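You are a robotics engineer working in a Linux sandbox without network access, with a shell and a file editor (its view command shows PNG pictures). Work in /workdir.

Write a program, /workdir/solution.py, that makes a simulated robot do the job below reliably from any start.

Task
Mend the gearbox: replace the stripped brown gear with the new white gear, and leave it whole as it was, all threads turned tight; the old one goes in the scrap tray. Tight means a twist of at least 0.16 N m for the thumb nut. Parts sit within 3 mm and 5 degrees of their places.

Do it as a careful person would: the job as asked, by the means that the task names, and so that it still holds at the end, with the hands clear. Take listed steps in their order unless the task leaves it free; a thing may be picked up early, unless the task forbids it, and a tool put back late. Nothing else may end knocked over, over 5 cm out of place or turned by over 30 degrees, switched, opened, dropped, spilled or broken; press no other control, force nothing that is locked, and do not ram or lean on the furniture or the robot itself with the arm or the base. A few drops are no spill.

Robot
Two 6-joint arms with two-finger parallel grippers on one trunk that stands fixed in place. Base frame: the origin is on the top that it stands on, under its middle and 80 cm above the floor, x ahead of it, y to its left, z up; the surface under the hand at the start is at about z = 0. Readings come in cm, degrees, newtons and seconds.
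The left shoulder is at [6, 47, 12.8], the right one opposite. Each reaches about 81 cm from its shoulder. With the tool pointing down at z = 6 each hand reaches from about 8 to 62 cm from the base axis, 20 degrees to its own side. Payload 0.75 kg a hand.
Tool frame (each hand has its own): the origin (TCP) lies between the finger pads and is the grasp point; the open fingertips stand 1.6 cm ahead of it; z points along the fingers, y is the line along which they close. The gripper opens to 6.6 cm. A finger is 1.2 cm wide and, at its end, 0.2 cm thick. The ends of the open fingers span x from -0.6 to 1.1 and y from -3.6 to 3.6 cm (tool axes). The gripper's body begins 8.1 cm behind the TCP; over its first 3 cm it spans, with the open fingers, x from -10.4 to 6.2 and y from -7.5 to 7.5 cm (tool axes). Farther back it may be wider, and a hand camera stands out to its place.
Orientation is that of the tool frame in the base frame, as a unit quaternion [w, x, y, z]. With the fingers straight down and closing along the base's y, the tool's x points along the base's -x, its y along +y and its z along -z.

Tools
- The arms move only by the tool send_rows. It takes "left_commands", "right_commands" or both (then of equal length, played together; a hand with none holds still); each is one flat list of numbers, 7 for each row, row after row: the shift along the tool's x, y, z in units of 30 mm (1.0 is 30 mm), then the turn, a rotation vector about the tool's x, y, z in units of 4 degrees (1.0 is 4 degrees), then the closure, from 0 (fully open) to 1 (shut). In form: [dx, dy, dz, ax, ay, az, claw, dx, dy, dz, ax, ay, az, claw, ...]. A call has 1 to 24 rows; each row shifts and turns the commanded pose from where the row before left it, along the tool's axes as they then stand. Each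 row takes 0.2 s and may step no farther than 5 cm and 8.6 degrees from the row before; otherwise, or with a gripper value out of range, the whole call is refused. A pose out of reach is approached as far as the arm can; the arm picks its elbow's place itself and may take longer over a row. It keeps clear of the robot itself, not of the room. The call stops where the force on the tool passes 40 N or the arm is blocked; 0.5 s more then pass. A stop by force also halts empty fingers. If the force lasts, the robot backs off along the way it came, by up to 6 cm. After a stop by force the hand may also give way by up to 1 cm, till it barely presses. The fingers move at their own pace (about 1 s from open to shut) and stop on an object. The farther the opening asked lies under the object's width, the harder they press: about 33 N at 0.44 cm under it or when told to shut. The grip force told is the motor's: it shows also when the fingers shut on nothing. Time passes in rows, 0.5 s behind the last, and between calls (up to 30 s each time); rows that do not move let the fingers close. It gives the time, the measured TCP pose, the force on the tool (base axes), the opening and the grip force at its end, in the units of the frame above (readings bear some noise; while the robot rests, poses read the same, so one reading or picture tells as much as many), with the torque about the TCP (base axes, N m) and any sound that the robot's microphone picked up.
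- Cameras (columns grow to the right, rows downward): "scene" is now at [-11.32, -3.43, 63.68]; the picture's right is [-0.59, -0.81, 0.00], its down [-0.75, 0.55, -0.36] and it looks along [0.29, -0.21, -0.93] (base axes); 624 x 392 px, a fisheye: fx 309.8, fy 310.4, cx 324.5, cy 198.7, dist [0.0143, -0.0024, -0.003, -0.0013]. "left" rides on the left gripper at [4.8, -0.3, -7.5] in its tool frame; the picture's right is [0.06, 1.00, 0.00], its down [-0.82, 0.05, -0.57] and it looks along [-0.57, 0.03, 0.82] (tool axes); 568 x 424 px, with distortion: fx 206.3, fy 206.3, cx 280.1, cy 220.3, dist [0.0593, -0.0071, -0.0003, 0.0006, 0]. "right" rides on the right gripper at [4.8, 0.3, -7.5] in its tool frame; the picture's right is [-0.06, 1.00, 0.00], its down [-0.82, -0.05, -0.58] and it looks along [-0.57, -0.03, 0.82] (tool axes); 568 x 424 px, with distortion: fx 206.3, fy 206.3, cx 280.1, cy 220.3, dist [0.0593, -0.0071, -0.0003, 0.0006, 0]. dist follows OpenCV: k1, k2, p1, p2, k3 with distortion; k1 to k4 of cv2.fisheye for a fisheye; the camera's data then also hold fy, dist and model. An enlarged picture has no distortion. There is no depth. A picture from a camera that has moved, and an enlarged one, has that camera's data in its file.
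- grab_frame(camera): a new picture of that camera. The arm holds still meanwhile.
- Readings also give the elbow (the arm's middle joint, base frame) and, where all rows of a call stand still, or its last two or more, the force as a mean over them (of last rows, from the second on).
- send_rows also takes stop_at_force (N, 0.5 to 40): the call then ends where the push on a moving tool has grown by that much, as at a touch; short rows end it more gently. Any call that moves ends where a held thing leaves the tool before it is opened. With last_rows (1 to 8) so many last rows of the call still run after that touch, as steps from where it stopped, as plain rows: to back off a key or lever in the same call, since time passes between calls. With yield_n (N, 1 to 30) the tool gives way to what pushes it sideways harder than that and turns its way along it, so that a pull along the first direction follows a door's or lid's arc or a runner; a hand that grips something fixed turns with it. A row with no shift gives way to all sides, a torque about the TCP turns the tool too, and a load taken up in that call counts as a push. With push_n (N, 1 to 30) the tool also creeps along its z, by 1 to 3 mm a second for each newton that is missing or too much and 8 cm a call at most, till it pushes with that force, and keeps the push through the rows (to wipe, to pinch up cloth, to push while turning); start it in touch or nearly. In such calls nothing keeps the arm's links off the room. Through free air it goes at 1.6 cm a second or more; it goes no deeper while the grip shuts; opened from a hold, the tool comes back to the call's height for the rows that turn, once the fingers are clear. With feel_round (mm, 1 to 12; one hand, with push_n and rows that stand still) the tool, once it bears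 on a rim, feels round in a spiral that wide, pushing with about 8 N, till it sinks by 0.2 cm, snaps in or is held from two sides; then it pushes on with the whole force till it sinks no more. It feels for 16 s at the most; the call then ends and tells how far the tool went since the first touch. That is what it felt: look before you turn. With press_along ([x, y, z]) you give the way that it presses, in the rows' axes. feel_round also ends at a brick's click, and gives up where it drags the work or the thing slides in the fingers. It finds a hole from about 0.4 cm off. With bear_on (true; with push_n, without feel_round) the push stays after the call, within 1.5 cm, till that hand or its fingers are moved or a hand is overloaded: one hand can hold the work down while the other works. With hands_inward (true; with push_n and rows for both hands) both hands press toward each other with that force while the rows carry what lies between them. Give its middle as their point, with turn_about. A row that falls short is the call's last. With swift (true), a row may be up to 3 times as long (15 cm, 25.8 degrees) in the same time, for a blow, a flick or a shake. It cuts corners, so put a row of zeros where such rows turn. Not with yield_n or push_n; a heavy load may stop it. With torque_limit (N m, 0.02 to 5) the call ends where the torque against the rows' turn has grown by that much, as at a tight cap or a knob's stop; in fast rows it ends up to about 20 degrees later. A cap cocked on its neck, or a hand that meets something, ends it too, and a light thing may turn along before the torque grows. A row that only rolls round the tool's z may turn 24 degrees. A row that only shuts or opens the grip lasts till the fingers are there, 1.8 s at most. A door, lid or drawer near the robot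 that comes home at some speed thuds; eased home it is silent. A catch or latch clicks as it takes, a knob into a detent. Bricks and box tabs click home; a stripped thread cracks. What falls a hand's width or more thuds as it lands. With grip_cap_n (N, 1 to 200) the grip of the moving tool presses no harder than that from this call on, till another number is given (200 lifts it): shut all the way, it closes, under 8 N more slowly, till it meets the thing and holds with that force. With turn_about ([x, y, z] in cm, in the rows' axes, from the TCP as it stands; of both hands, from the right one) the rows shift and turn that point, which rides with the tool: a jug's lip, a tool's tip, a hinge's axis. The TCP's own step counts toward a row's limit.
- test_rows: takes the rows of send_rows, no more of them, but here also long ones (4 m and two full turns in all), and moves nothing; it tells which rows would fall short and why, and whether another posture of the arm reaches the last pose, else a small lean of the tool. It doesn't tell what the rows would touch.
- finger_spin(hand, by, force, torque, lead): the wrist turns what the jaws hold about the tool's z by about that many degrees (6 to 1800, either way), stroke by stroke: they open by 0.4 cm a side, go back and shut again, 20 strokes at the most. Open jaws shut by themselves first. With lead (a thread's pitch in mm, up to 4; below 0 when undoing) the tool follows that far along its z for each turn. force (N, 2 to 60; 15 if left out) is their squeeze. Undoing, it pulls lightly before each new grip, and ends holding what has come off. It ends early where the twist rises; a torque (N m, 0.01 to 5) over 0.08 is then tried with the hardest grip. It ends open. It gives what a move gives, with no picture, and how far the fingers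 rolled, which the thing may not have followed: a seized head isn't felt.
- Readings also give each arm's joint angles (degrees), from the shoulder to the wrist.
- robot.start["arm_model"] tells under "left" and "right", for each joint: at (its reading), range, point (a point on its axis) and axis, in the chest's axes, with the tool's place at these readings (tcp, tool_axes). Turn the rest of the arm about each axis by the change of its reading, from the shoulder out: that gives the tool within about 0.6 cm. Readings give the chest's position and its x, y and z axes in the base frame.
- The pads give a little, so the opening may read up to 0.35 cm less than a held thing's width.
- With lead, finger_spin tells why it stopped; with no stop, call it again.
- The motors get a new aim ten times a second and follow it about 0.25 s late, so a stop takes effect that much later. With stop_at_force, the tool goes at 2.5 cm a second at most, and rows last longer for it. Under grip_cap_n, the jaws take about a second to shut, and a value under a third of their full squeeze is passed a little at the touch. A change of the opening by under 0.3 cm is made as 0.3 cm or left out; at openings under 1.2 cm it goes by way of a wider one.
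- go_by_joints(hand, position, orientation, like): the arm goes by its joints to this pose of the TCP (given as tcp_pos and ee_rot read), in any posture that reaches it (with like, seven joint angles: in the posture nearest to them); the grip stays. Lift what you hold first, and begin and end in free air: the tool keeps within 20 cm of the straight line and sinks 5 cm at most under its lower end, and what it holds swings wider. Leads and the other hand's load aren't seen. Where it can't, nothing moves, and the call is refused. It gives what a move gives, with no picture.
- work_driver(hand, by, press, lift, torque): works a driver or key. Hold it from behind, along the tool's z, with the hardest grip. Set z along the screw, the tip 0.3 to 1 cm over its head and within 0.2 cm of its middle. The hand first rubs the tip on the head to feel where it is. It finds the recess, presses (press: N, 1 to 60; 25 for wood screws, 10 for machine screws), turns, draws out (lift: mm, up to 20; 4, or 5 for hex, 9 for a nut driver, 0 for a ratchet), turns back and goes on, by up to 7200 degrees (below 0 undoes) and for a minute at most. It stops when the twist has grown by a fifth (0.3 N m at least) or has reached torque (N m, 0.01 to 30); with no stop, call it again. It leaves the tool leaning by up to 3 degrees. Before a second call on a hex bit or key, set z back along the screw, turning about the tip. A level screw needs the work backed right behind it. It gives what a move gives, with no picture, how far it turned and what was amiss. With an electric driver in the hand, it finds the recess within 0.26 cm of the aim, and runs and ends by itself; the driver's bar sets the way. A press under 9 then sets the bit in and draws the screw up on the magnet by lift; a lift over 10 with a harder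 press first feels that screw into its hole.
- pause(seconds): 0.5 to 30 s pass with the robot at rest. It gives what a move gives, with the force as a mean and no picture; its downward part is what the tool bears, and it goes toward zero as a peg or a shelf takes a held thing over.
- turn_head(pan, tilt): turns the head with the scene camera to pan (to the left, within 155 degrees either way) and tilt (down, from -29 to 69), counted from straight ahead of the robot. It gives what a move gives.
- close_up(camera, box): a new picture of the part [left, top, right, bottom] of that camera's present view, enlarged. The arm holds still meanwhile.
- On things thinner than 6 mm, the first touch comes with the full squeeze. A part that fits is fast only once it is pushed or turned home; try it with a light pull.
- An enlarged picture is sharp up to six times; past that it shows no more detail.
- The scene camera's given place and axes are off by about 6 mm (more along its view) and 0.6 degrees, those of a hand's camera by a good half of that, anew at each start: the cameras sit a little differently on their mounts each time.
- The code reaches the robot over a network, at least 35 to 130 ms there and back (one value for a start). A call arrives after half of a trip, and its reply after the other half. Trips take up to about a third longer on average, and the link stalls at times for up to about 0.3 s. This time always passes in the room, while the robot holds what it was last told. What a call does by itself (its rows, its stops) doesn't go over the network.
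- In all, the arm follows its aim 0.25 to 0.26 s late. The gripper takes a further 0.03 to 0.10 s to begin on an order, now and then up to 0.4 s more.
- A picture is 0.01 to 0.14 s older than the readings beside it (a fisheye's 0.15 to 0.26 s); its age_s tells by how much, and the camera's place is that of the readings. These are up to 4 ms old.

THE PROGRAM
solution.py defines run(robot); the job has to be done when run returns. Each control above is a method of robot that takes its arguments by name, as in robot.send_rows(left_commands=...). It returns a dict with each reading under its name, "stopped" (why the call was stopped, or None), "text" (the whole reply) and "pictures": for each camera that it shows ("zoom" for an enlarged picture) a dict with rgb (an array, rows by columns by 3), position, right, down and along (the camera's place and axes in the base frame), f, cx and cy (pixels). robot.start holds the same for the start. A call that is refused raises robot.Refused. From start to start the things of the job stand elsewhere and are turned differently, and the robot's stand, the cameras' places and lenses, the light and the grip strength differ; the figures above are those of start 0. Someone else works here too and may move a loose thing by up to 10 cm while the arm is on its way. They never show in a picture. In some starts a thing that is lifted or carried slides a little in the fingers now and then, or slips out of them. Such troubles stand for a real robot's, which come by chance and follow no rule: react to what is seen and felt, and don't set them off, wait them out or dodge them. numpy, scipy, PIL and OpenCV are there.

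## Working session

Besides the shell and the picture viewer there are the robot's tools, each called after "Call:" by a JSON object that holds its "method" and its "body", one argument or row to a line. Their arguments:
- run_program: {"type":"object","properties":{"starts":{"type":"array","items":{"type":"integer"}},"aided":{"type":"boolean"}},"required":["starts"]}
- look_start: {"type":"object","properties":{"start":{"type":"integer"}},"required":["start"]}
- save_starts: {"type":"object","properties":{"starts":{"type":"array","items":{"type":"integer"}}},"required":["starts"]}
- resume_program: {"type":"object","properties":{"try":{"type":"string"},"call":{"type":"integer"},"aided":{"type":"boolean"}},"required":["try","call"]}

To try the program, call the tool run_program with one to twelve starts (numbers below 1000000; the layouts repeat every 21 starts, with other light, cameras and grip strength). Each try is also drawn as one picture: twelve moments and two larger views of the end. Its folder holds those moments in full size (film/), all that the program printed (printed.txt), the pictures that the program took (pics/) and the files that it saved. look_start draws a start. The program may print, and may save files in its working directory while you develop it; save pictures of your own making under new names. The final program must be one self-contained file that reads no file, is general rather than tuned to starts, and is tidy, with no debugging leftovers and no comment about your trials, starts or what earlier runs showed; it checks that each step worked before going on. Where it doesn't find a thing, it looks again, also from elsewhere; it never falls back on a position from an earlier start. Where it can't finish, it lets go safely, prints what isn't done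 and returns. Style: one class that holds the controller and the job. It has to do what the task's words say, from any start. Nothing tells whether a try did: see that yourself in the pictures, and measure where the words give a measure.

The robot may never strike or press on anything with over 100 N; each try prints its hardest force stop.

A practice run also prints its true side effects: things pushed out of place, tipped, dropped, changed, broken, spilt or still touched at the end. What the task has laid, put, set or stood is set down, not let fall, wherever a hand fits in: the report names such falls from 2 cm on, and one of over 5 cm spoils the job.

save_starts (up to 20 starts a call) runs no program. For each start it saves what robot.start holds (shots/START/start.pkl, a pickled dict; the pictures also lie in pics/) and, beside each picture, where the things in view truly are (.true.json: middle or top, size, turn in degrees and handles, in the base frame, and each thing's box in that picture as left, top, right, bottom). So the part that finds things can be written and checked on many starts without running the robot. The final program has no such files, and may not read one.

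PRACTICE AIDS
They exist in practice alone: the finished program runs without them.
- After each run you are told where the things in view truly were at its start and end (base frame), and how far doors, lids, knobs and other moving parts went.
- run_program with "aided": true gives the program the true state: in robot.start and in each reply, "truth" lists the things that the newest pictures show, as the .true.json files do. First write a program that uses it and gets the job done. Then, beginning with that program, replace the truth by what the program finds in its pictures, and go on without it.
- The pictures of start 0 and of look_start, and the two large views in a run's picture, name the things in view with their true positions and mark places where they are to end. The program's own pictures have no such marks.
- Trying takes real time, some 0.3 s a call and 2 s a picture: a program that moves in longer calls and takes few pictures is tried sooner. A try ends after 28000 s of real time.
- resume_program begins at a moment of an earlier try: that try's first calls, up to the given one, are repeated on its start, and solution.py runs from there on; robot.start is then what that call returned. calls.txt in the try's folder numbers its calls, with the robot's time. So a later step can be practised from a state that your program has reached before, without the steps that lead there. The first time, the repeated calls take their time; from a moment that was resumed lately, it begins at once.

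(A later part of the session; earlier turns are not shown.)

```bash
        cost = np.linalg.norm(cells - near[:2, 3], axis=2) + 6 * (14 - np.linalg.norm(cells, axis=2)).clip(0)
        for hand in hands:
            reach = np.linalg.norm(cells - self.model[hand]["point"][0][:2], axis=2)
            cost += (reach - 46).clip(0) + 100 * (reach - REACH).clip(0) + 20 * (22 - reach).clip(0)
        options = []
        for yaw in np.arange(0, 180 if length else 1, 15) * DEG:
            points = [cells + t * np.array([np.cos(yaw), np.sin(yaw)]) for t in np.linspace(-length, length, 13)]
            gap = np.min([self.room(p) for p in points], axis=0) - radius
            crowding = 200 * (1 - gap).clip(0) + 8 * (2.5 - gap).clip(0) + 8 * (5 - self.room(cells)).clip(0)
            shared = 2 * (8 - np.min([abs(p[..., 1]) for p in points], axis=0)).clip(0) if len(hands) == 1 else 0
            total = cost + crowding + shared
            best = np.unravel_index(total.argmin(), total.shape)
            options.append((total[best], *cells[best], yaw))
        _, x, y, yaw = min(options)
        return upright(x, y, 0, yaw)

    def easiest(self, hand, poses, name=None):
        """Of these tool poses over the bench, the one that best suits the wrist, leaves the
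        fingers room, and turns the hand's long side away from the mast."""
        def cost(pose):
            x, y = pose[:2, 3]
            roll = abs(self.roll_at(hand, pose))
            fingers = self.room(carry(pose, [[PAD, 2.8, 0], [PAD, -2.8, 0]])[:, :2], name or "").min()
            mast = max(0, 14 - np.hypot(x, y)) * abs(wrap(yaw_of(pose) - np.arctan2(y, x))) ** 2
            return roll + 100 * (roll > ROLL) + 2 * max(0, 2.5 - fingers) + mast
        return min(poses, key=cost)
EOF
cat > d_job.py <<'EOF'

    # ------------------------------------------------------------ handling

    def engage(self, *poses):
        """Readies the hand that best reaches these poses, with the other out of its way."""
        def strain(hand):
            reach = max(self.bearing(hand, pose)[0] for pose in poses)
            return reach - 8 * (hand not in self.parked and reach < 49)
        hand = min(SIDE, key=strain)
        for other in SIDE:
            if other != hand:
                self.park(other)
        if hand not in self.calibrated:
            self.calibrate(hand)
        return hand

    def calibrate(self, hand):
        """Finds the camera's true place on the hand from the fingers, seen over bare bench."""
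        self.grip(hand, 6.6)
        for x, y, yaw in ((20, 28, 0), (20, 16, -60), (8, 20, -90)):
            spot = self.free_spot((0, 6), upright(x, y * SIDE[hand]), [hand])
            self.travel(hand, spot @ pointing_down(0, 0, 6, yaw * DEG * SIDE[hand]) @ upright(2))
            tips = carry(inv(self.pose[hand + " camera"]), [[2.5, 4.6, 1.6], [2.5, -4.6, 1.6], [-1, 0, -1.5]])
            if all(self.measure(hand, self.picture(hand, box), "fingers", 0.85)
                   for box in (None, self.box_round(hand, tips))):
                self.calibrated.add(hand)
                return
        raise RuntimeError(f"the {hand} fingers aren't seen clearly")

    def along_gearbox(self, hand, x, height):
        """The gripping pose over the gearbox's middle line that rolls the wrist least."""
        options = [gripping(self.pose["gearbox"] @ upright(x), height, yaw) for yaw in (0, np.pi)]
        return min(options, key=lambda pose: abs(self.roll_at(hand, pose)))

    def inspect(self, hand, x):
        """Measures the gearbox from over the place x, first as a whole if it is ill known."""
        self.grip(hand, OPEN)
        slope = self.view(hand, "gearbox")[1]
        if (slope @ self.spread @ slope.T).diagonal()[:2].max() > 0.5 ** 2:
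            self.travel(hand, self.along_gearbox(hand, x / 3, 14))
            self.see(hand, "gearbox")
        self.travel(hand, self.along_gearbox(hand, x, 10))
        self.see(hand, "gearbox")

    def clasp(self, hand, name):
        if not 1.9 < self.grip(hand, 0) < 2.6:
            raise RuntimeError(f"the fingers missed the {name}")

    def take(self, hand, name):
        """Notes that the shut fingers hold the part, which they have centred."""
        pose, tool = self.where(name), self.tool(hand)
        turn = wrap(yaw_of(tool) - yaw_of(pose))
        held = inv(tool) @ pose @ upright(yaw=turn - wrap(turn, THINGS[name]["period"]))
        held[1, 3] = 0
        self.pose[name], self.place[name], self.rise[name] = held, hand, 0.0
        self.doubt(name, [0.1, 0.04, 0.08], [0.5, 0.7, 1.5])

    def lift_off(self, name):
        """Draws the bar or the brown gear straight up off its pins."""
        x, z = THINGS[name]["seat"]
        hand = self.engage(self.where(name))
        self.inspect(hand, x)
        if name == "brown gear":
            self.read_mesh(hand)
        goal = self.along_gearbox(hand, x, z + THINGS[name]["hold"])
        self.settle(hand, upright(z=1.5) @ goal, 0.15)
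        self.settle(hand, goal, 0.1, 4)
        self.clasp(hand, name)
        self.take(hand, name)
        if self.ease(hand, upright(z=CLEAR - z) @ goal, 0.3) > 1:
            self.go(hand, goal, pace=0.3)
            self.place[name] = "gearbox"
            raise RuntimeError(f"the {name} doesn't come off")
        return hand

    def read_mesh(self, hand):
        """Notes how the brown gear's teeth stand, for the white gear to go in the same way."""
        pic, view = self.picture(hand), self.view(hand, "gearbox")[0] @ upright(AXLES[1], 0, 2.3)
        turns = np.arange(-7.5, 7.5, 0.5) * DEG
        _, score, turn = search([(pic, view)], GEAR_FACE, (-0.1, -0.1, 0.1, 0.1), turns, 20)
        self.mesh = turn.flat[score.argmax()]

    def pick_up(self, hand, name, ways=None):
        """Takes a part from the bench; ways are the hand's turns against it to choose from."""
        hold = THINGS[name]["hold"]
        ways = ways or np.arange(24) * 15 * DEG
        goal = self.easiest(hand, [gripping(self.pose[name], hold, way) for way in ways], name)
        yaw = yaw_of(goal)

        def over(height):
            way = yaw - yaw_of(self.pose[name])
            return gripping(self.pose[name], hold + height, way - wrap(way, np.pi) * (name == "bar"))

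        self.grip(hand, OPEN)
        self.travel(hand, over(8))
        self.see(hand, name)
        self.go(hand, over(2.5), pace=1.5)
        self.see(hand, name)
        self.settle(hand, over(1.2), 0.15, 4)
        self.settle(hand, over(0), 0.1, 4)
        self.clasp(hand, name)
        self.take(hand, name)

    def carrying(self, hand, pose, height=0.0):
        """The tool's pose that holds its part this high over the pose."""
        return upright(z=height) @ pose @ inv(self.pose[self.held(hand)])

    def set_down(self, hand, spot, place="table"):
        """Lowers the held part onto a spot of the bench or of the tray, and lets go."""
        name = self.held(hand)
        ways = (0, np.pi) if name == "bar" else np.arange(24) * 15 * DEG
        goal = self.easiest(hand, [self.carrying(hand, spot @ upright(yaw=way)) for way in ways], "tray" * (place == "tray"))
        spot = goal @ self.pose[name]
        self.travel(hand, upright(z=3) @ goal)
        self.see(hand, name)
        if self.ease(hand, self.carrying(hand, spot, 0.6), 0.4) > 0.5 or self.ease(hand, self.carrying(hand, spot)) > 0.45:
            raise RuntimeError(f"the {name} meets something on its way down")
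        self.leave(name, place)
        self.grip(hand, OPEN)
        self.go(hand, upright(z=3) @ self.tool(hand), pace=1)
        self.see(hand, name)

    def put_aside(self, hand, hands=None):
        name = self.held(hand)
        self.set_down(hand, self.free_spot(THINGS[name]["span"], self.where(name), hands or [hand]))

    def fetch(self, name, target, ways=lambda hand: None):
        """Gets a part into a hand that reaches the target, by way of the bench's middle if need be."""
        hand = self.place[name]
        if hand not in SIDE:
            both = any(max(self.bearing(hand, pose)[0] for pose in (self.pose[name], target)) < REACH for hand in SIDE)
            hand = self.engage(self.pose[name], *[target] * both)
            self.pick_up(hand, name, ways(hand))
        if self.bearing(hand, target)[0] > REACH + 0.5:
            self.put_aside(hand, SIDE)
            hand = self.engage(target)
            self.pick_up(hand, name, ways(hand))
        return hand

    def thread_on(self, hand, name, top):
        """Lowers the held part over its pins, whose ends stand at the height top."""
        def seat(height):
            pose = self.pose["gearbox"] @ self.seat(name)
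            way = yaw_of(self.along_gearbox(hand, pose[0, 3] * 0 + THINGS[name]["seat"][0], 0)) - yaw_of(pose)
            pose = pose @ upright(yaw=(way - wrap(way, THINGS[name]["period"])) * (name != "bar"))
            return self.carrying(hand, pose, height - pose[2, 3])

        self.travel(hand, seat(CLEAR) @ upright(*THINGS[name]["aside"]))
        self.see(hand, "gearbox")
        self.go(hand, seat(CLEAR), seat(top + 0.6), pace=1)
        self.see(hand, name)
        self.settle(hand, seat(top + 0.25), 0.04, 10)
        if self.ease(hand, seat(top - 0.5), 0.12) > 0.3:
            raise RuntimeError(f"the {name} doesn't go over its pins")
        return seat

    def release(self, hand, name):
        self.place[name] = "gearbox"
        self.grip(hand, OPEN)

    # ------------------------------------------------------------ nuts

    def wind(self, hand, name, roll, climb=0.0, pace=21 * DEG, **options):
        """Rolls the wrist to this angle round a nut's axis, climbing meanwhile."""
        axis, path = self.where(name), [self.joints(hand)]
        yaw, turn = yaw_of(inv(axis) @ self.tool(hand)), roll - self.roll(hand)
        n = int(abs(turn) / pace) + 1
        for t in np.arange(1, n + 1) / n:
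            path.append(self.inverse(hand, gripping(axis, NUT["hold"] + t * climb, yaw + t * turn), path[-1]))
        return self.follow(hand, path[1:], swift=True, **options)

    def grip_nut(self, hand, name, roll):
        """Opens, rolls the wrist to this angle and grips the nut on its stud."""
        axis = self.where(name)
        self.grip(hand, OPEN)
        self.settle(hand, gripping(axis, NUT["hold"], yaw_of(inv(axis) @ self.tool(hand))), 0.3, 3)
        self.wind(hand, name, roll)
        self.settle(hand, gripping(axis, NUT["hold"], yaw_of(inv(axis) @ self.tool(hand))), 0.1, 4)
        self.clasp(hand, name)

    def stroke(self, hand, name, roll, **options):
        """Turns the gripped nut, following its thread. Gives the turns made, and whether
        the stroke ran to its end."""
        start, free = self.roll(hand), THREAD_TOP - THINGS[name]["seat"][1]

        def rise_at(roll):
            return np.clip(self.rise[name] + PITCH * (roll - start) / (2 * np.pi), 0, free)

        through = self.wind(hand, name, roll, rise_at(roll) - self.rise[name], **options)
        self.rise[name] = rise_at(self.roll(hand))
        return abs(self.roll(hand) - start) / (2 * np.pi), through

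    def unscrew(self, name):
        hand = self.engage(self.where(name))
        self.inspect(hand, THINGS[name]["seat"][0])
        for _ in range(12):
            self.grip_nut(hand, name, -ROLL)
            self.stroke(hand, name, ROLL)
            if self.where(name)[2, 3] > THREAD_TOP - 0.02:
                self.clasp(hand, name)
                if self.ease(hand, upright(z=1.2) @ self.tool(hand), 0.2) < 0.5:
                    self.take(hand, name)
                    return hand
        raise RuntimeError(f"the {name} doesn't come off")

    # ------------------------------------------------------------ the job

    def take_off(self, name):
        if self.place[name] == "gearbox":
            self.put_aside(self.unscrew(name) if name in NUTS else self.lift_off(name))

    def scrap(self, name):
        if self.place[name] == "gearbox":
            self.lift_off(name)
        if self.place[name] != "tray":
            hand = self.fetch(name, self.pose["tray"])
            over = [self.carrying(hand, self.pose["tray"] @ upright(yaw=k * np.pi / 2), CLEAR + 3) for k in range(4)]
            self.travel(hand, self.easiest(hand, over, "tray") @ upright(-3))
            self.see(hand, "tray")
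            self.set_down(hand, self.pose["tray"] @ upright(z=0.4), "tray")

    def fit_gear(self, name):
        hand = self.fetch(name, self.pose["gearbox"] @ self.seat(name))
        seat = self.thread_on(hand, name, AXLE_TOP)
        self.ease(hand, seat(TEETH_TOP + 0.4), 0.3)
        if self.ease(hand, seat(2.25), 0.12) > 0.3:
            raise RuntimeError("the teeth don't mesh")
        self.release(hand, name)

    def fit_bar(self, name):
        target = self.pose["gearbox"]

        def ways(hand):
            return [min((0, np.pi), key=lambda way: max(abs(self.roll_at(hand, pose @ upright(yaw=way)))
                                                        for pose in (self.pose[name], target)))]

        hand = self.fetch(name, target, ways)
        seat = self.thread_on(hand, name, STUD_TOP)
        if self.ease(hand, seat(4.85), 0.15) > 0.3:
            raise RuntimeError("the bar doesn't go home")
        self.release(hand, name)

    def fit_nut(self, name):
        hand = self.fetch(name, self.pose["gearbox"] @ self.seat(name))
        self.thread_on(hand, name, STUD_TOP)
        self.rise[name] = THREAD_TOP - THINGS[name]["seat"][1]
        self.release(hand, name)
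        return hand

    def prepare(self, _):
        for hand in SIDE:
            self.withdraw(hand)
        self.survey()
EOF
cat > ../dev/dbg2.py <<'EOF'

import pickle, os, traceback
np.set_printoptions(precision=2, suppress=True, linewidth=200)
class Dev(Mender):
    log=[]; chatty=False
    def __init__(self,robot,state=None):
        self.ncall=0
        if state:
            self.robot=robot; self.now=dict(robot.start); d=pickle.load(open('/workdir/runs/'+state,'rb')); robot.start['pictures']=d.pop('pics'); self.__dict__.update(d)
        else: super().__init__(robot)
    def keep(self,tag=''):
        d={k:v for k,v in self.__dict__.items() if k not in('robot','now')}; d['pics']=self.robot.start['pictures']
        pickle.dump(d,open('state_%d.pkl'%self.ncall,'wb')); print('KEPT',tag,self.ncall,'t',self.now['t'])
    def call(self,name,**k):
        r=super().call(name,**k); self.ncall+=1
        self.log.append((name,k,{a:b for a,b in r.items() if a!='pictures'}))
        extra=[l for l in r['text'].split('\n') if not l.startswith(('t:','left','right','chest','head','taken')) and 'times; it has' not in l]
        if r['stopped'] or extra: print('  >>',self.ncall,name,(' | '.join(extra) or r['stopped'])[:150])
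        return r
    def measure(self,hand,pic,name,*a):
        d={k:v for k,v in self.__dict__.items() if k not in('robot','clearance')}; d['now']={k:v for k,v in self.now.items() if k!='pictures'}
        pickle.dump((d,hand,pic,name),open('m_%03d.pkl'%self.ncall,'wb'))
        return super().measure(hand,pic,name,*a)
    def fitted(self,pic,view,step,edges_seen,expected,name,share):
        view=view@motion(step); edges=edges_seen(view)
        print('[%d] %-10s n %3d share %.2f surprise %.1f'%(self.ncall,name,len(edges),share,np.sqrt(step@np.linalg.solve(expected,step))),step/np.repeat([1,DEG],3))
        im=np.ascontiguousarray(pic['rgb'][...,::-1]); im=cv2.resize(im,None,fx=1.5,fy=1.5,interpolation=cv2.INTER_CUBIC)
        for u in (project(pic,carry(view,edges[:,:3]))+.5)*1.5-.5: cv2.circle(im,(int(u[0]*16),int(u[1]*16)),18,(255,0,255),-1,cv2.LINE_AA,4)
        cv2.imwrite('fit_%03d_%s.jpg'%(self.ncall,name.replace(' ','_')),im)
    def ease(self,hand,goal,*a):
        n=self.ncall; r=super().ease(hand,goal,*a); m=self.tool(hand)[:3,3]-goal[:3,3]
        print('[%d] ease'%self.ncall,self.held(hand),'to z %.2f'%goal[2,3],'left',m,'calls',self.ncall-n,'F',self.now[hand+'_force']); return r
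    def settle(self,hand,goal,within=.05,tries=8):
        n=self.ncall; super().settle(hand,goal,within,tries); m=self.tool(hand)[:3,3]-goal[:3,3]
        if within<.06 or self.chatty: print('[%d] settle'%self.ncall,m,'yaw %.2f'%(wrap(yaw_of(self.tool(hand))-yaw_of(goal))/DEG),'calls',self.ncall-n)
    def tr(self,*names):
        for t in self.now.get('truth',[]):
            if any(n in t['name'] for n in names) and 'centre' in t: print('      truth',t['name'],t['centre'],t.get('yaw'),t.get('tilt'))
    def dump(self): pickle.dump(self.log,open('log.pkl','wb'))
    def do(self,f,name):
        print('=====',f,name); r=getattr(self,f)(name); self.keep(f); return r
EOF
cat > ../dev/e11.py <<'EOF'

def run(robot):
    s=Dev(robot)
    try:
        s.do('prepare',None)
        for n in (*NUTS,'bar'): s.do('take_off',n)
        s.do('scrap','brown gear'); print('mesh',s.mesh/DEG)
        s.do('fit_gear','white gear'); s.tr('gear','wheel','pinion')
        s.do('fit_bar','bar'); s.tr('bar')
        s.do('fit_nut',NUTS[0]); s.tr('nut')
    except Exception: traceback.print_exc(file=__import__('sys').stdout); s.keep('failed')
    finally: s.dump()
EOF
cat > ../mk.sh <<'EOF'
#!/bin/sh
cd /workdir; cat src/a_geometry.py src/b_arm.py src/c_sight.py src/d_job.py dev/dbg2.py dev/$1.py > solution.py; python3 -m py_compile solution.py
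EOF
chmod +x ../mk.sh; ../mk.sh e11
```

```text
(no output)
```

Call:
{"method": "run_program", "body": {
  "starts": [0,7,9,12],
  "aided": true
}}

```text
start 0: the program ran to its end; ended at 348 s after 239 calls; force stops 0; side effects: none; picture: runs/014_start0/film.png
truly, at the start (base frame, cm): gearbox base middle [19.4, -9.4, 3.4], turned -101.0 degrees; brass pinion middle [20.5, -4.1, 3.5], turned -101.0 degrees; white gear middle [15.1, 19.3, 1.2], turned 13.0 degrees; black output wheel middle [18.7, -13.1, 3.5], turned -101.0 degrees; bearing bar middle [19.4, -9.4, 5.3], turned -101.0 degrees; thumb nut middle [21.2, -0.8, 6.4], turned -101.0 degrees; thumb nut middle [17.7, -18.0, 6.4], turned -101.0 degrees; stripped brown gear middle [19.7, -7.8, 3.5], turned -94.0 degrees; scrap tray top [0.0, -21.0, 0.4], turned -90.0 degrees; spray bottle trigger middle [38.7, -49.1, 22.5], turned to -0.0 degrees (shut 0.0, open 20.0); spray bottle middle [40.0, -52.5, 13.5], turned -70.0 degrees; usb stick middle [34.5, 9.5, 0.4], turned -87.0 degrees; usb stick middle [40.0, 10.0, 0.4], turned -96.0 degrees; bench scale tare button middle [33.9, -15.5, 1.9], slid to -0.0 (shut 0.0, open 0.2); bench scale middle [42.5, -10.0, 0.9], turned -90.0 degrees; steel parts dish middle [39.0, -29.0, 2.1], turned -90.0 degrees
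truly, at the end (base frame, cm): gearbox base middle [19.4, -9.4, 3.4], turned -101.0 degrees; brass pinion middle [20.5, -4.1, 3.5], turned -101.0 degrees; white gear middle [19.7, -7.8, 3.5], turned 26.0 degrees; black output wheel middle [18.7, -13.1, 3.5], turned -101.0 degrees; bearing bar middle [25.1, -26.6, 0.4], turned -93.0 degrees; thumb nut middle [8.9, -12.0, 0.7], turned -100.0 degrees; thumb nut middle [15.3, -25.4, 0.7], turned -140.0 degrees; stripped brown gear middle [0.2, -21.5, 1.6], turned -75.0 degrees; scrap tray top [0.0, -21.0, 0.4], turned -90.0 degrees; bench scale tare button middle [33.9, -15.5, 1.9], slid to -0.0 (shut 0.0, open 0.2); steel parts dish middle [39.0, -29.0, 2.1], turned -90.0 degrees; bench scale middle [42.5, -10.0, 0.9], turned -90.0 degrees; dowel pin middle [36.4, 33.9, 2.9], turned -90.0 degrees; dowel pin middle [36.4, 39.1, 2.9], turned -90.0 degrees; pin stand middle [39.0, 36.5, 0.9], turned -90.0 degrees; dowel pin middle [41.6, 33.9, 2.9], turned -90.0 degrees
truly, parts that move: spray bottle trigger turns from 0 (shut) to 20 (open) degrees: -0 at the start, -0 to -0 on the way, -0 at the end; bench scale tare button slides from 0 (shut) to 2 (open) mm: -0 at the start, -0 to -0 on the way, -0 at the end
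6]
[198] white gear n  99 share 0.57 surprise 0.4 [-0.01  0.03 -0.09  0.01  1.18 -0.01]
[199] ease white gear to z 3.53 left [ 0.14  0.12 -0.  ] calls 1 F [-0.6, -0.4, 2.0]
[200] ease white gear to z 2.93 left [ 0.09 -0.06 -0.03] calls 1 F [-0.2, 0.2, 0.4]
[203] white gear n 144 share 0.97 surprise 0.3 [-0.05 -0.03 -0.06  0.02  0.04 -0.08]
[208] white gear n 151 share 1.00 surprise 3.1 [-0.78 -1.66 -0.11 -0.12 -0.03  1.59]
[210] white gear n 143 share 0.96 surprise 1.3 [-0.1   0.05  0.14  0.16  0.05  0.06]
[216] gearbox    n  81 share 0.85 surprise 2.8 [ 0.2   1.   -0.1   0.2  -0.17 -1.37]
[218] white gear n  95 share 0.95 surprise 1.0 [-0.04 -0.01 -0.08 -0.13  0.13 -0.05]
[228] settle [-0.15 -0.   -0.07] yaw -0.01 calls 10
[229] ease white gear to z 7.72 left [ 0.03 -0.01  0.03] calls 1 F [0.0, 2.4, 1.5]
[230] ease white gear to z 6.45 left [ 0.02 -0.01  0.09] calls 1 F [0.8, 0.1, 2.3]
  >> 231 send_rows stopped in row 14 (right hand): the force on the tool changed by as much as was asked; the commanded pose now lies on the row's line, as far along as 
[231] ease white gear to z 4.97 left [ 0.01 -0.01  0.13] calls 1 F [1.2, -0.4, 0.3]
KEPT fit_gear 232 t 341.9
      truth gearbox base [19.4, -9.4, 3.4] -101.0 0
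      truth brass pinion [20.5, -4.1, 3.5] -101.0 0
      truth white gear [19.7, -7.8, 3.5] 26.0 0
      truth black output wheel [18.7, -13.1, 3.5] -101.0 0
      truth stripped brown gear [0.2, -21.5, 1.6] -75.0 0
===== fit_bar bar
[236] bar        n 161 share 1.00 surprise 0.5 [ 0.09  0.1  -0.02  0.02 -0.04 -0.28]
[238] bar        n 148 share 0.00 surprise 0.0 [-0. -0. -0.  0.  0.  0.]
[239] bar        n 150 share 0.03 surprise 2.2 [ 0.1   0.51  0.01 -0.03  0.03 -3.14]
Traceback (most recent call last):
  File "solution.py", line 1089, in run
    s.do('fit_bar','bar'); s.tr('bar')
    ~~~~^^^^^^^^^^^^^^^^^
  File "solution.py", line 1080, in do
    print('=====',f,name); r=getattr(self,f)(name); self.keep(f); return r
                             ~~~~~~~~~~~~~~~^^^^^^
  File "solution.py", line 1023, in fit_bar
    hand = self.fetch(name, target, ways)
  File "solution.py", line 919, in fetch
    self.pick_up(hand, name, ways(hand))
    ~~~~~~~~~~~~^^^^^^^^^^^^^^^^^^^^^^^^
  File "solution.py", line 884, in pick_up
    self.see(hand, name)
    ~~~~~~~~^^^^^^^^^^^^
  File "solution.py", line 678, in see
    raise RuntimeError(f"the {name} isn't seen where it should be")
RuntimeError: the bar isn't seen where it should be
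KEPT failed 239 t 347.7

start 7: the program ran to its end; ended at 212 s after 126 calls; force stops 0; side effects: gb nut1 is still touched; picture: runs/014_start7/film.png
truly, at the start (base frame, cm): gearbox base middle [11.4, 11.0, 3.4], turned -91.0 degrees; white gear middle [1.5, 14.5, 1.2], turned 29.0 degrees; black output wheel middle [11.3, 7.2, 3.5], turned -91.0 degrees; bearing bar middle [11.4, 11.0, 5.3], turned -91.0 degrees; thumb nut middle [11.5, 19.8, 6.4], turned -91.0 degrees; thumb nut middle [11.2, 2.2, 6.4], turned -91.0 degrees; stripped brown gear middle [11.4, 12.6, 3.5], turned -84.0 degrees; scrap tray top [13.4, -20.2, 0.4], turned -105.0 degrees; usb stick middle [34.5, 9.5, 0.4], turned -87.0 degrees; usb stick middle [40.0, 10.0, 0.4], turned -96.0 degrees; bench scale tare button middle [33.9, -15.5, 1.9], slid to -0.0 (shut 0.0, open 0.2); bench scale middle [42.5, -10.0, 0.9], turned -90.0 degrees; usb stick middle [45.5, 10.0, 0.4], turned -82.0 degrees; usb stick middle [34.0, 20.0, 0.4], turned -94.0 degrees; usb stick middle [39.5, 19.5, 0.4], turned -85.0 degrees; usb stick middle [45.0, 20.0, 0.4], turned -102.0 degrees
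truly, at the end (base frame, cm): gearbox base middle [11.4, 11.0, 3.4], turned -91.0 degrees; brass pinion middle [11.5, 16.4, 3.5], turned -91.0 degrees; white gear middle [1.5, 14.5, 1.2], turned 29.0 degrees; black output wheel middle [11.3, 7.2, 3.5], turned -91.0 degrees; bearing bar middle [11.4, 11.0, 5.3], turned -91.0 degrees; thumb nut middle [3.8, 25.0, 0.7], turned -141.0 degrees; thumb nut middle [21.7, 7.4, 4.9], turned -108.0 degrees; stripped brown gear middle [11.4, 12.6, 3.5], turned -84.0 degrees; scrap tray top [13.4, -20.2, 0.4], turned -105.0 degrees; usb stick middle [34.0, 20.0, 0.4], turned -94.0 degrees; usb stick middle [40.0, 10.0, 0.4], turned -96.0 degrees; spray bottle trigger middle [38.7, -49.1, 22.5], turned to -0.0 degrees (shut 0.0, open 20.0); usb stick middle [45.5, 10.0, 0.4], turned -82.0 degrees; sponge middle [26.0, -52.0, 1.6]; steel parts dish middle [39.0, -29.0, 2.1], turned -90.0 degrees; scrap tray middle [13.4, -20.2, 1.3], turned -105.0 degrees
truly, parts that move: bench scale tare button slides from 0 (shut) to 2 (open) mm: -0 at the start, -0 to -0 on the way, -0 at the end; spray bottle trigger turns from 0 (shut) to 20 (open) degrees: -0 at the start, -0 to -0 on the way, -0 at the end
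===== prepare None
gearbox at [13.2 12. ], match 0.65
tray at [ 15.2 -19.6], match 0.64
white gear at [ 2.8 15.5], match 0.78
KEPT prepare 6 t 6.6
===== take_off first nut
[10] fingers    n  66 share 1.00 surprise 2.5 [-0.08  0.15  0.72  0.05  0.03 -0.13]
[11] fingers    n  66 share 1.00 surprise 1.5 [-0.01  0.    0.03 -0.09 -0.04 -0.16]
[15] gearbox    n 358 share 0.97 surprise 1.6 [ 0.11 -1.78 -0.12 -1.24  1.33  1.69]
[17] gearbox    n 392 share 0.96 surprise 0.6 [ 0.04  0.03  0.01  0.   -0.04 -0.14]
[59] ease None to z 9.36 left [-0.01  0.19 -0.13] calls 1 F [-1.4, -0.4, -3.0]
[63] first nut  n  48 share 0.04 surprise 0.8 [-0.08  0.01 -0.02 -0.03 -0.12 -0.  ]
[64] first nut  n  49 share 0.67 surprise 3.0 [ 0.21  0.01  0.9  -0.59 -2.22 -0.02]
[65] ease first nut to z 2.62 left [-0.03 -0.12  0.03] calls 1 F [0.3, -1.4, 2.0]
[66] ease first nut to z 2.02 left [-0.01  0.03  0.02] calls 1 F [-0.4, 0.0, 2.2]
[69] first nut  n  65 share 0.89 surprise 0.6 [-0.2   0.    0.05 -0.01 -0.09  0.  ]
KEPT take_off 69 t 114.0
===== take_off second nut
[73] gearbox    n 182 share 0.96 surprise 0.7 [-0.09  0.19 -0.06 -0.13  0.1   0.15]
[122] ease None to z 9.36 left [-0.02  0.13 -0.16] calls 1 F [0.1, 0.5, -3.3]
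[125] second nut n  49 share 0.04 surprise 1.2 [-0.1  -0.03 -0.04  0.09 -0.16  0.  ]
[126] second nut n  49 share 0.41 surprise 2.4 [ 0.26  0.03  0.69 -1.13 -2.49 -0.04]
Traceback (most recent call last):
  File "solution.py", line 1086, in run
    for n in (*NUTS,'bar'): s.do('take_off',n)
                            ~~~~^^^^^^^^^^^^^^
  File "solution.py", line 1080, in do
    print('=====',f,name); r=getattr(self,f)(name); self.keep(f); return r
                             ~~~~~~~~~~~~~~~^^^^^^
  File "solution.py", line 996, in take_off
    self.put_aside(self.unscrew(name) if name in NUTS else self.lift_off(name))
    ~~~~~~~~~~~~~~^^^^^^^^^^^^^^^^^^^^^^^^^^^^^^^^^^^^^^^^^^^^^^^^^^^^^^^^^^^^^
  File "solution.py", line 911, in put_aside
    self.set_down(hand, self.free_spot(THINGS[name]["span"], self.where(name), hands or [hand]))
    ~~~~~~~~~~~~~^^^^^^^^^^^^^^^^^^^^^^^^^^^^^^^^^^^^^^^^^^^^^^^^^^^^^^^^^^^^^^^^^^^^^^^^^^^^^^^
  File "solution.py", line 901, in set_down
    self.see(hand, name)
    ~~~~~~~~^^^^^^^^^^^^
  File "solution.py", line 678, in see
    raise RuntimeError(f"the {name} isn't seen where it should be")
RuntimeError: the second nut isn't seen where it should be
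KEPT failed 126 t 211.9

start 9: the program ran to its end; ended at 384 s after 251 calls; force stops 0; side effects: none; picture: runs/014_start9/film.png
truly, at the start (base frame, cm): gearbox base middle [14.6, -23.6, 3.4], turned -83.0 degrees; brass pinion middle [13.9, -18.2, 3.5], turned -83.0 degrees; white gear middle [6.5, 13.9, 1.2], turned 80.0 degrees; black output wheel middle [15.0, -27.4, 3.5], turned -83.0 degrees; bearing bar middle [14.6, -23.6, 5.3], turned -83.0 degrees; thumb nut middle [13.5, -14.9, 6.4], turned -83.0 degrees; thumb nut middle [15.7, -32.3, 6.4], turned -83.0 degrees; stripped brown gear middle [14.4, -22.0, 3.5], turned -75.0 degrees; scrap tray top [0.0, -26.0, 0.4], turned -90.0 degrees; spray bottle trigger middle [38.7, -54.1, 22.5], turned to -0.0 degrees (shut 0.0, open 20.0); spray bottle middle [40.0, -57.5, 13.5], turned -70.0 degrees; steel parts dish middle [39.0, -34.0, 2.1], turned -90.0 degrees; dowel pin middle [41.6, 34.1, 2.9], turned -90.0 degrees; dowel pin middle [36.4, 34.1, 2.9], turned -90.0 degrees; dowel pin middle [41.6, 28.9, 2.9], turned -90.0 degrees; pin stand middle [39.0, 31.5, 0.9], turned -90.0 degrees
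truly, at the end (base frame, cm): gearbox base middle [14.5, -23.6, 3.4], turned -82.0 degrees; brass pinion middle [13.7, -18.3, 3.5], turned -82.0 degrees; white gear middle [14.2, -22.0, 3.5], turned 105.0 degrees; black output wheel middle [15.0, -27.4, 3.5], turned -82.0 degrees; bearing bar middle [14.4, -23.7, 5.3], turned -82.0 degrees; thumb nut middle [13.2, -14.9, 7.0], turned -100.0 degrees; stripped brown gear middle [0.0, -26.5, 1.6], turned -59.0 degrees; scrap tray top [0.0, -26.0, 0.4], turned -90.0 degrees; scrap tray middle [0.0, -26.0, 1.3], turned -90.0 degrees; dowel pin middle [36.4, 34.1, 2.9], turned -90.0 degrees; dowel pin middle [36.4, 28.9, 2.9], turned -90.0 degrees; pin stand middle [39.0, 31.5, 0.9], turned -90.0 degrees; dowel pin middle [41.6, 34.1, 2.9], turned -90.0 degrees; dowel pin middle [41.6, 28.9, 2.9], turned -90.0 degrees; usb stick middle [34.5, 4.5, 0.4], turned -87.0 degrees; bench scale middle [42.5, -15.0, 0.9], turned -90.0 degrees
truly, parts that move: spray bottle trigger turns from 0 (shut) to 20 (open) degrees: -0 at the start, -0 to -0 on the way, -0 at the end; index table disc turns from 0 (shut) to 360 (open) degrees: 0 at the start, 0 to 0 on the way, 0 at the end; bench scale tare button slides from 0 (shut) to 2 (open) mm: -0 at the start, -0 to -0 on the way, -0 at the end
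 yaw 0.16 calls 5
  >> 205 send_rows stopped in row 7 (right hand): the force on the tool changed by as much as was asked; the commanded pose now lies on the row's line, as far along as t
[206] ease white gear to z 8.00 left [-0.03 -0.16  0.08] calls 2 F [1.9, 0.1, 1.7]
[207] ease white gear to z 6.73 left [-0.01 -0.12  0.07] calls 1 F [0.8, -1.0, 2.0]
  >> 208 send_rows stopped in row 13 (right hand): the force on the tool changed by as much as was asked; the commanded pose now lies on the row's line, as far along as 
[208] ease white gear to z 5.25 left [-0.02 -0.12  0.08] calls 1 F [0.0, -1.3, -0.3]
KEPT fit_gear 209 t 337.7
      truth gearbox base [14.5, -23.6, 3.4] -82.0 0
      truth brass pinion [13.7, -18.3, 3.5] -82.0 0
      truth white gear [14.2, -22.0, 3.5] 105.0 0
      truth black output wheel [15.0, -27.4, 3.5] -82.0 0
      truth stripped brown gear [0.0, -26.5, 1.6] -59.0 0
===== fit_bar bar
[213] bar        n 154 share 0.92 surprise 0.9 [ 0.26 -0.03 -0.06 -0.08 -0.26  0.06]
[215] bar        n 155 share 0.96 surprise 0.6 [-0.04 -0.02  0.05  0.07  0.13  0.  ]
[221] gearbox    n  64 share 1.00 surprise 0.3 [-0.01  0.04  0.01 -0.03  0.02 -0.06]
[223] bar        n 130 share 0.99 surprise 2.5 [ 0.03  0.01 -0.22 -0.02 -0.49 -0.2 ]
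[228] settle [0.01 0.03 0.07] yaw 0.07 calls 5
[229] ease bar to z 8.28 left [-0. -0. -0.] calls 1 F [-0.1, -0.2, 0.7]
  >> 230 send_rows stopped in row 11 (right hand): the force on the tool changed by as much as was asked; the commanded pose now lies on the row's line, as far along as 
[230] ease bar to z 6.73 left [-0.05 -0.07  0.12] calls 1 F [-0.2, -0.1, -0.1]
KEPT fit_bar 231 t 362.7
      truth bearing bar [14.4, -23.7, 5.3] -82.0 0
===== fit_nut first nut
[235] first nut  n  64 share 0.81 surprise 0.6 [-0.06 -0.14  0.09 -0.03 -0.03 -0.06]
[237] first nut  n  65 share 0.71 surprise 0.5 [ 0.03  0.03  0.05 -0.02 -0.05  0.03]
[243] gearbox    n 123 share 0.92 surprise 1.6 [ 0.02 -0.12 -0.12  0.32  0.    0.03]
[245] first nut  n  48 share 0.81 surprise 0.5 [-0.02 -0.   -0.04 -0.    0.14 -0.  ]
[248] settle [-0.02  0.01  0.03] yaw -0.09 calls 3
  >> 249 send_rows stopped in row 6 (right hand): the force on the tool changed by as much as was asked; the commanded pose now lies on the row's line, as far along as t
[250] ease first nut to z 8.23 left [-0.01 -0.1   0.14] calls 2 F [0.2, 1.1, 1.8]
KEPT fit_nut 251 t 384.2
      truth thumb nut [13.2, -14.9, 7.0] -100.0 0
      truth thumb nut [24.7, -32.9, 0.7] -142.0 0

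start 12: the program ran to its end; ended at 108 s after 61 calls; force stops 0; side effects: gb nut0 is still touched; picture: runs/014_start12/film.png
truly, at the start (base frame, cm): gearbox base middle [22.6, 21.2, 3.4], turned -98.0 degrees; brass pinion middle [23.3, 26.6, 3.5], turned -98.0 degrees; white gear middle [23.3, 1.9, 1.2], turned 152.0 degrees; black output wheel middle [22.1, 17.4, 3.5], turned -98.0 degrees; bearing bar middle [22.6, 21.2, 5.3], turned -98.0 degrees; thumb nut middle [23.8, 29.9, 6.4], turned -98.0 degrees; thumb nut middle [21.4, 12.5, 6.4], turned -98.0 degrees; stripped brown gear middle [22.8, 22.8, 3.5], turned -90.0 degrees; scrap tray top [15.1, -14.2, 0.4], turned 128.0 degrees; spray bottle trigger middle [38.7, -44.1, 22.5], turned to -0.0 degrees (shut 0.0, open 20.0); spray bottle middle [40.0, -47.5, 13.5], turned -70.0 degrees; index table disc middle [61.5, -38.0, 7.3], turned to 0.0 degrees (shut 0.0, open 360.0); sponge middle [26.0, -47.0, 1.6]; steel parts dish middle [39.0, -24.0, 2.1], turned -90.0 degrees; dowel pin middle [36.4, 38.9, 2.9], turned -90.0 degrees; dowel pin middle [36.4, 44.1, 2.9], turned -90.0 degrees
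truly, at the end (base frame, cm): gearbox base middle [22.6, 21.2, 3.4], turned -98.0 degrees; brass pinion middle [23.3, 26.6, 3.5], turned -98.0 degrees; white gear middle [23.3, 1.9, 1.2], turned 152.0 degrees; black output wheel middle [22.1, 17.4, 3.5], turned -98.0 degrees; bearing bar middle [22.6, 21.2, 5.3], turned -98.0 degrees; thumb nut middle [13.3, 26.2, 4.9], turned -154.0 degrees; thumb nut middle [21.4, 12.5, 6.4], turned -98.0 degrees; stripped brown gear middle [22.8, 22.8, 3.5], turned -90.0 degrees; scrap tray top [15.1, -14.2, 0.4], turned 128.0 degrees; spray bottle trigger middle [38.7, -44.1, 22.5], turned to -0.0 degrees (shut 0.0, open 20.0); usb stick middle [34.0, 25.0, 0.4], turned -94.0 degrees; sponge middle [26.0, -47.0, 1.6]; spray bottle middle [40.0, -47.5, 13.5], turned -70.0 degrees; usb stick middle [34.5, 14.5, 0.4], turned -87.0 degrees; steel parts dish middle [39.0, -24.0, 2.1], turned -90.0 degrees; dowel pin middle [36.4, 38.9, 2.9], turned -90.0 degrees
truly, parts that move: spray bottle trigger turns from 0 (shut) to 20 (open) degrees: -0 at the start, -0 to -0 on the way, -0 at the end; index table disc turns from 0 (shut) to 360 (open) degrees: 0 at the start, 0 to 0 on the way, 0 at the end; bench scale tare button slides from 0 (shut) to 2 (open) mm: -0 at the start, -0 to -0 on the way, -0 at the end
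===== prepare None
gearbox at [22.8 21.6], match 0.59
tray at [ 15.2 -13.6], match 0.76
white gear at [22.9  2.4], match 0.70
KEPT prepare 7 t 9.0
===== take_off first nut
[11] fingers    n  66 share 1.00 surprise 2.2 [-0.19 -0.18  0.6   0.01  0.01  0.05]
[12] fingers    n  66 share 1.00 surprise 1.3 [-0.01  0.01  0.02 -0.01 -0.04  0.02]
[16] gearbox    n 430 share 0.97 surprise 1.5 [ 0.82  0.19 -0.08  1.16  0.02  2.86]
[18] gearbox    n 393 share 0.97 surprise 0.7 [ 0.02  0.08  0.01 -0.06 -0.09  0.07]
[56] ease None to z 9.39 left [-0.03  0.02 -0.04] calls 1 F [0.3, 0.2, -3.0]
[60] first nut  n  48 share 0.06 surprise 1.2 [-0.12  0.   -0.04 -0.01 -0.18 -0.  ]
[61] first nut  n  50 share 0.26 surprise 2.1 [ 0.45  0.02  0.48 -0.26 -0.5  -0.  ]
Traceback (most recent call last):
  File "solution.py", line 1086, in run
    for n in (*NUTS,'bar'): s.do('take_off',n)
                            ~~~~^^^^^^^^^^^^^^
  File "solution.py", line 1080, in do
    print('=====',f,name); r=getattr(self,f)(name); self.keep(f); return r
                             ~~~~~~~~~~~~~~~^^^^^^
  File "solution.py", line 996, in take_off
    self.put_aside(self.unscrew(name) if name in NUTS else self.lift_off(name))
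    ~~~~~~~~~~~~~~^^^^^^^^^^^^^^^^^^^^^^^^^^^^^^^^^^^^^^^^^^^^^^^^^^^^^^^^^^^^^
  File "solution.py", line 911, in put_aside
    self.set_down(hand, self.free_spot(THINGS[name]["span"], self.where(name), hands or [hand]))
    ~~~~~~~~~~~~~^^^^^^^^^^^^^^^^^^^^^^^^^^^^^^^^^^^^^^^^^^^^^^^^^^^^^^^^^^^^^^^^^^^^^^^^^^^^^^^
  File "solution.py", line 901, in set_down
    self.see(hand, name)
    ~~~~~~~~^^^^^^^^^^^^
  File "solution.py", line 678, in see
    raise RuntimeError(f"the {name} isn't seen where it should be")
RuntimeError: the first nut isn't seen where it should be
KEPT failed 61 t 107.7
```

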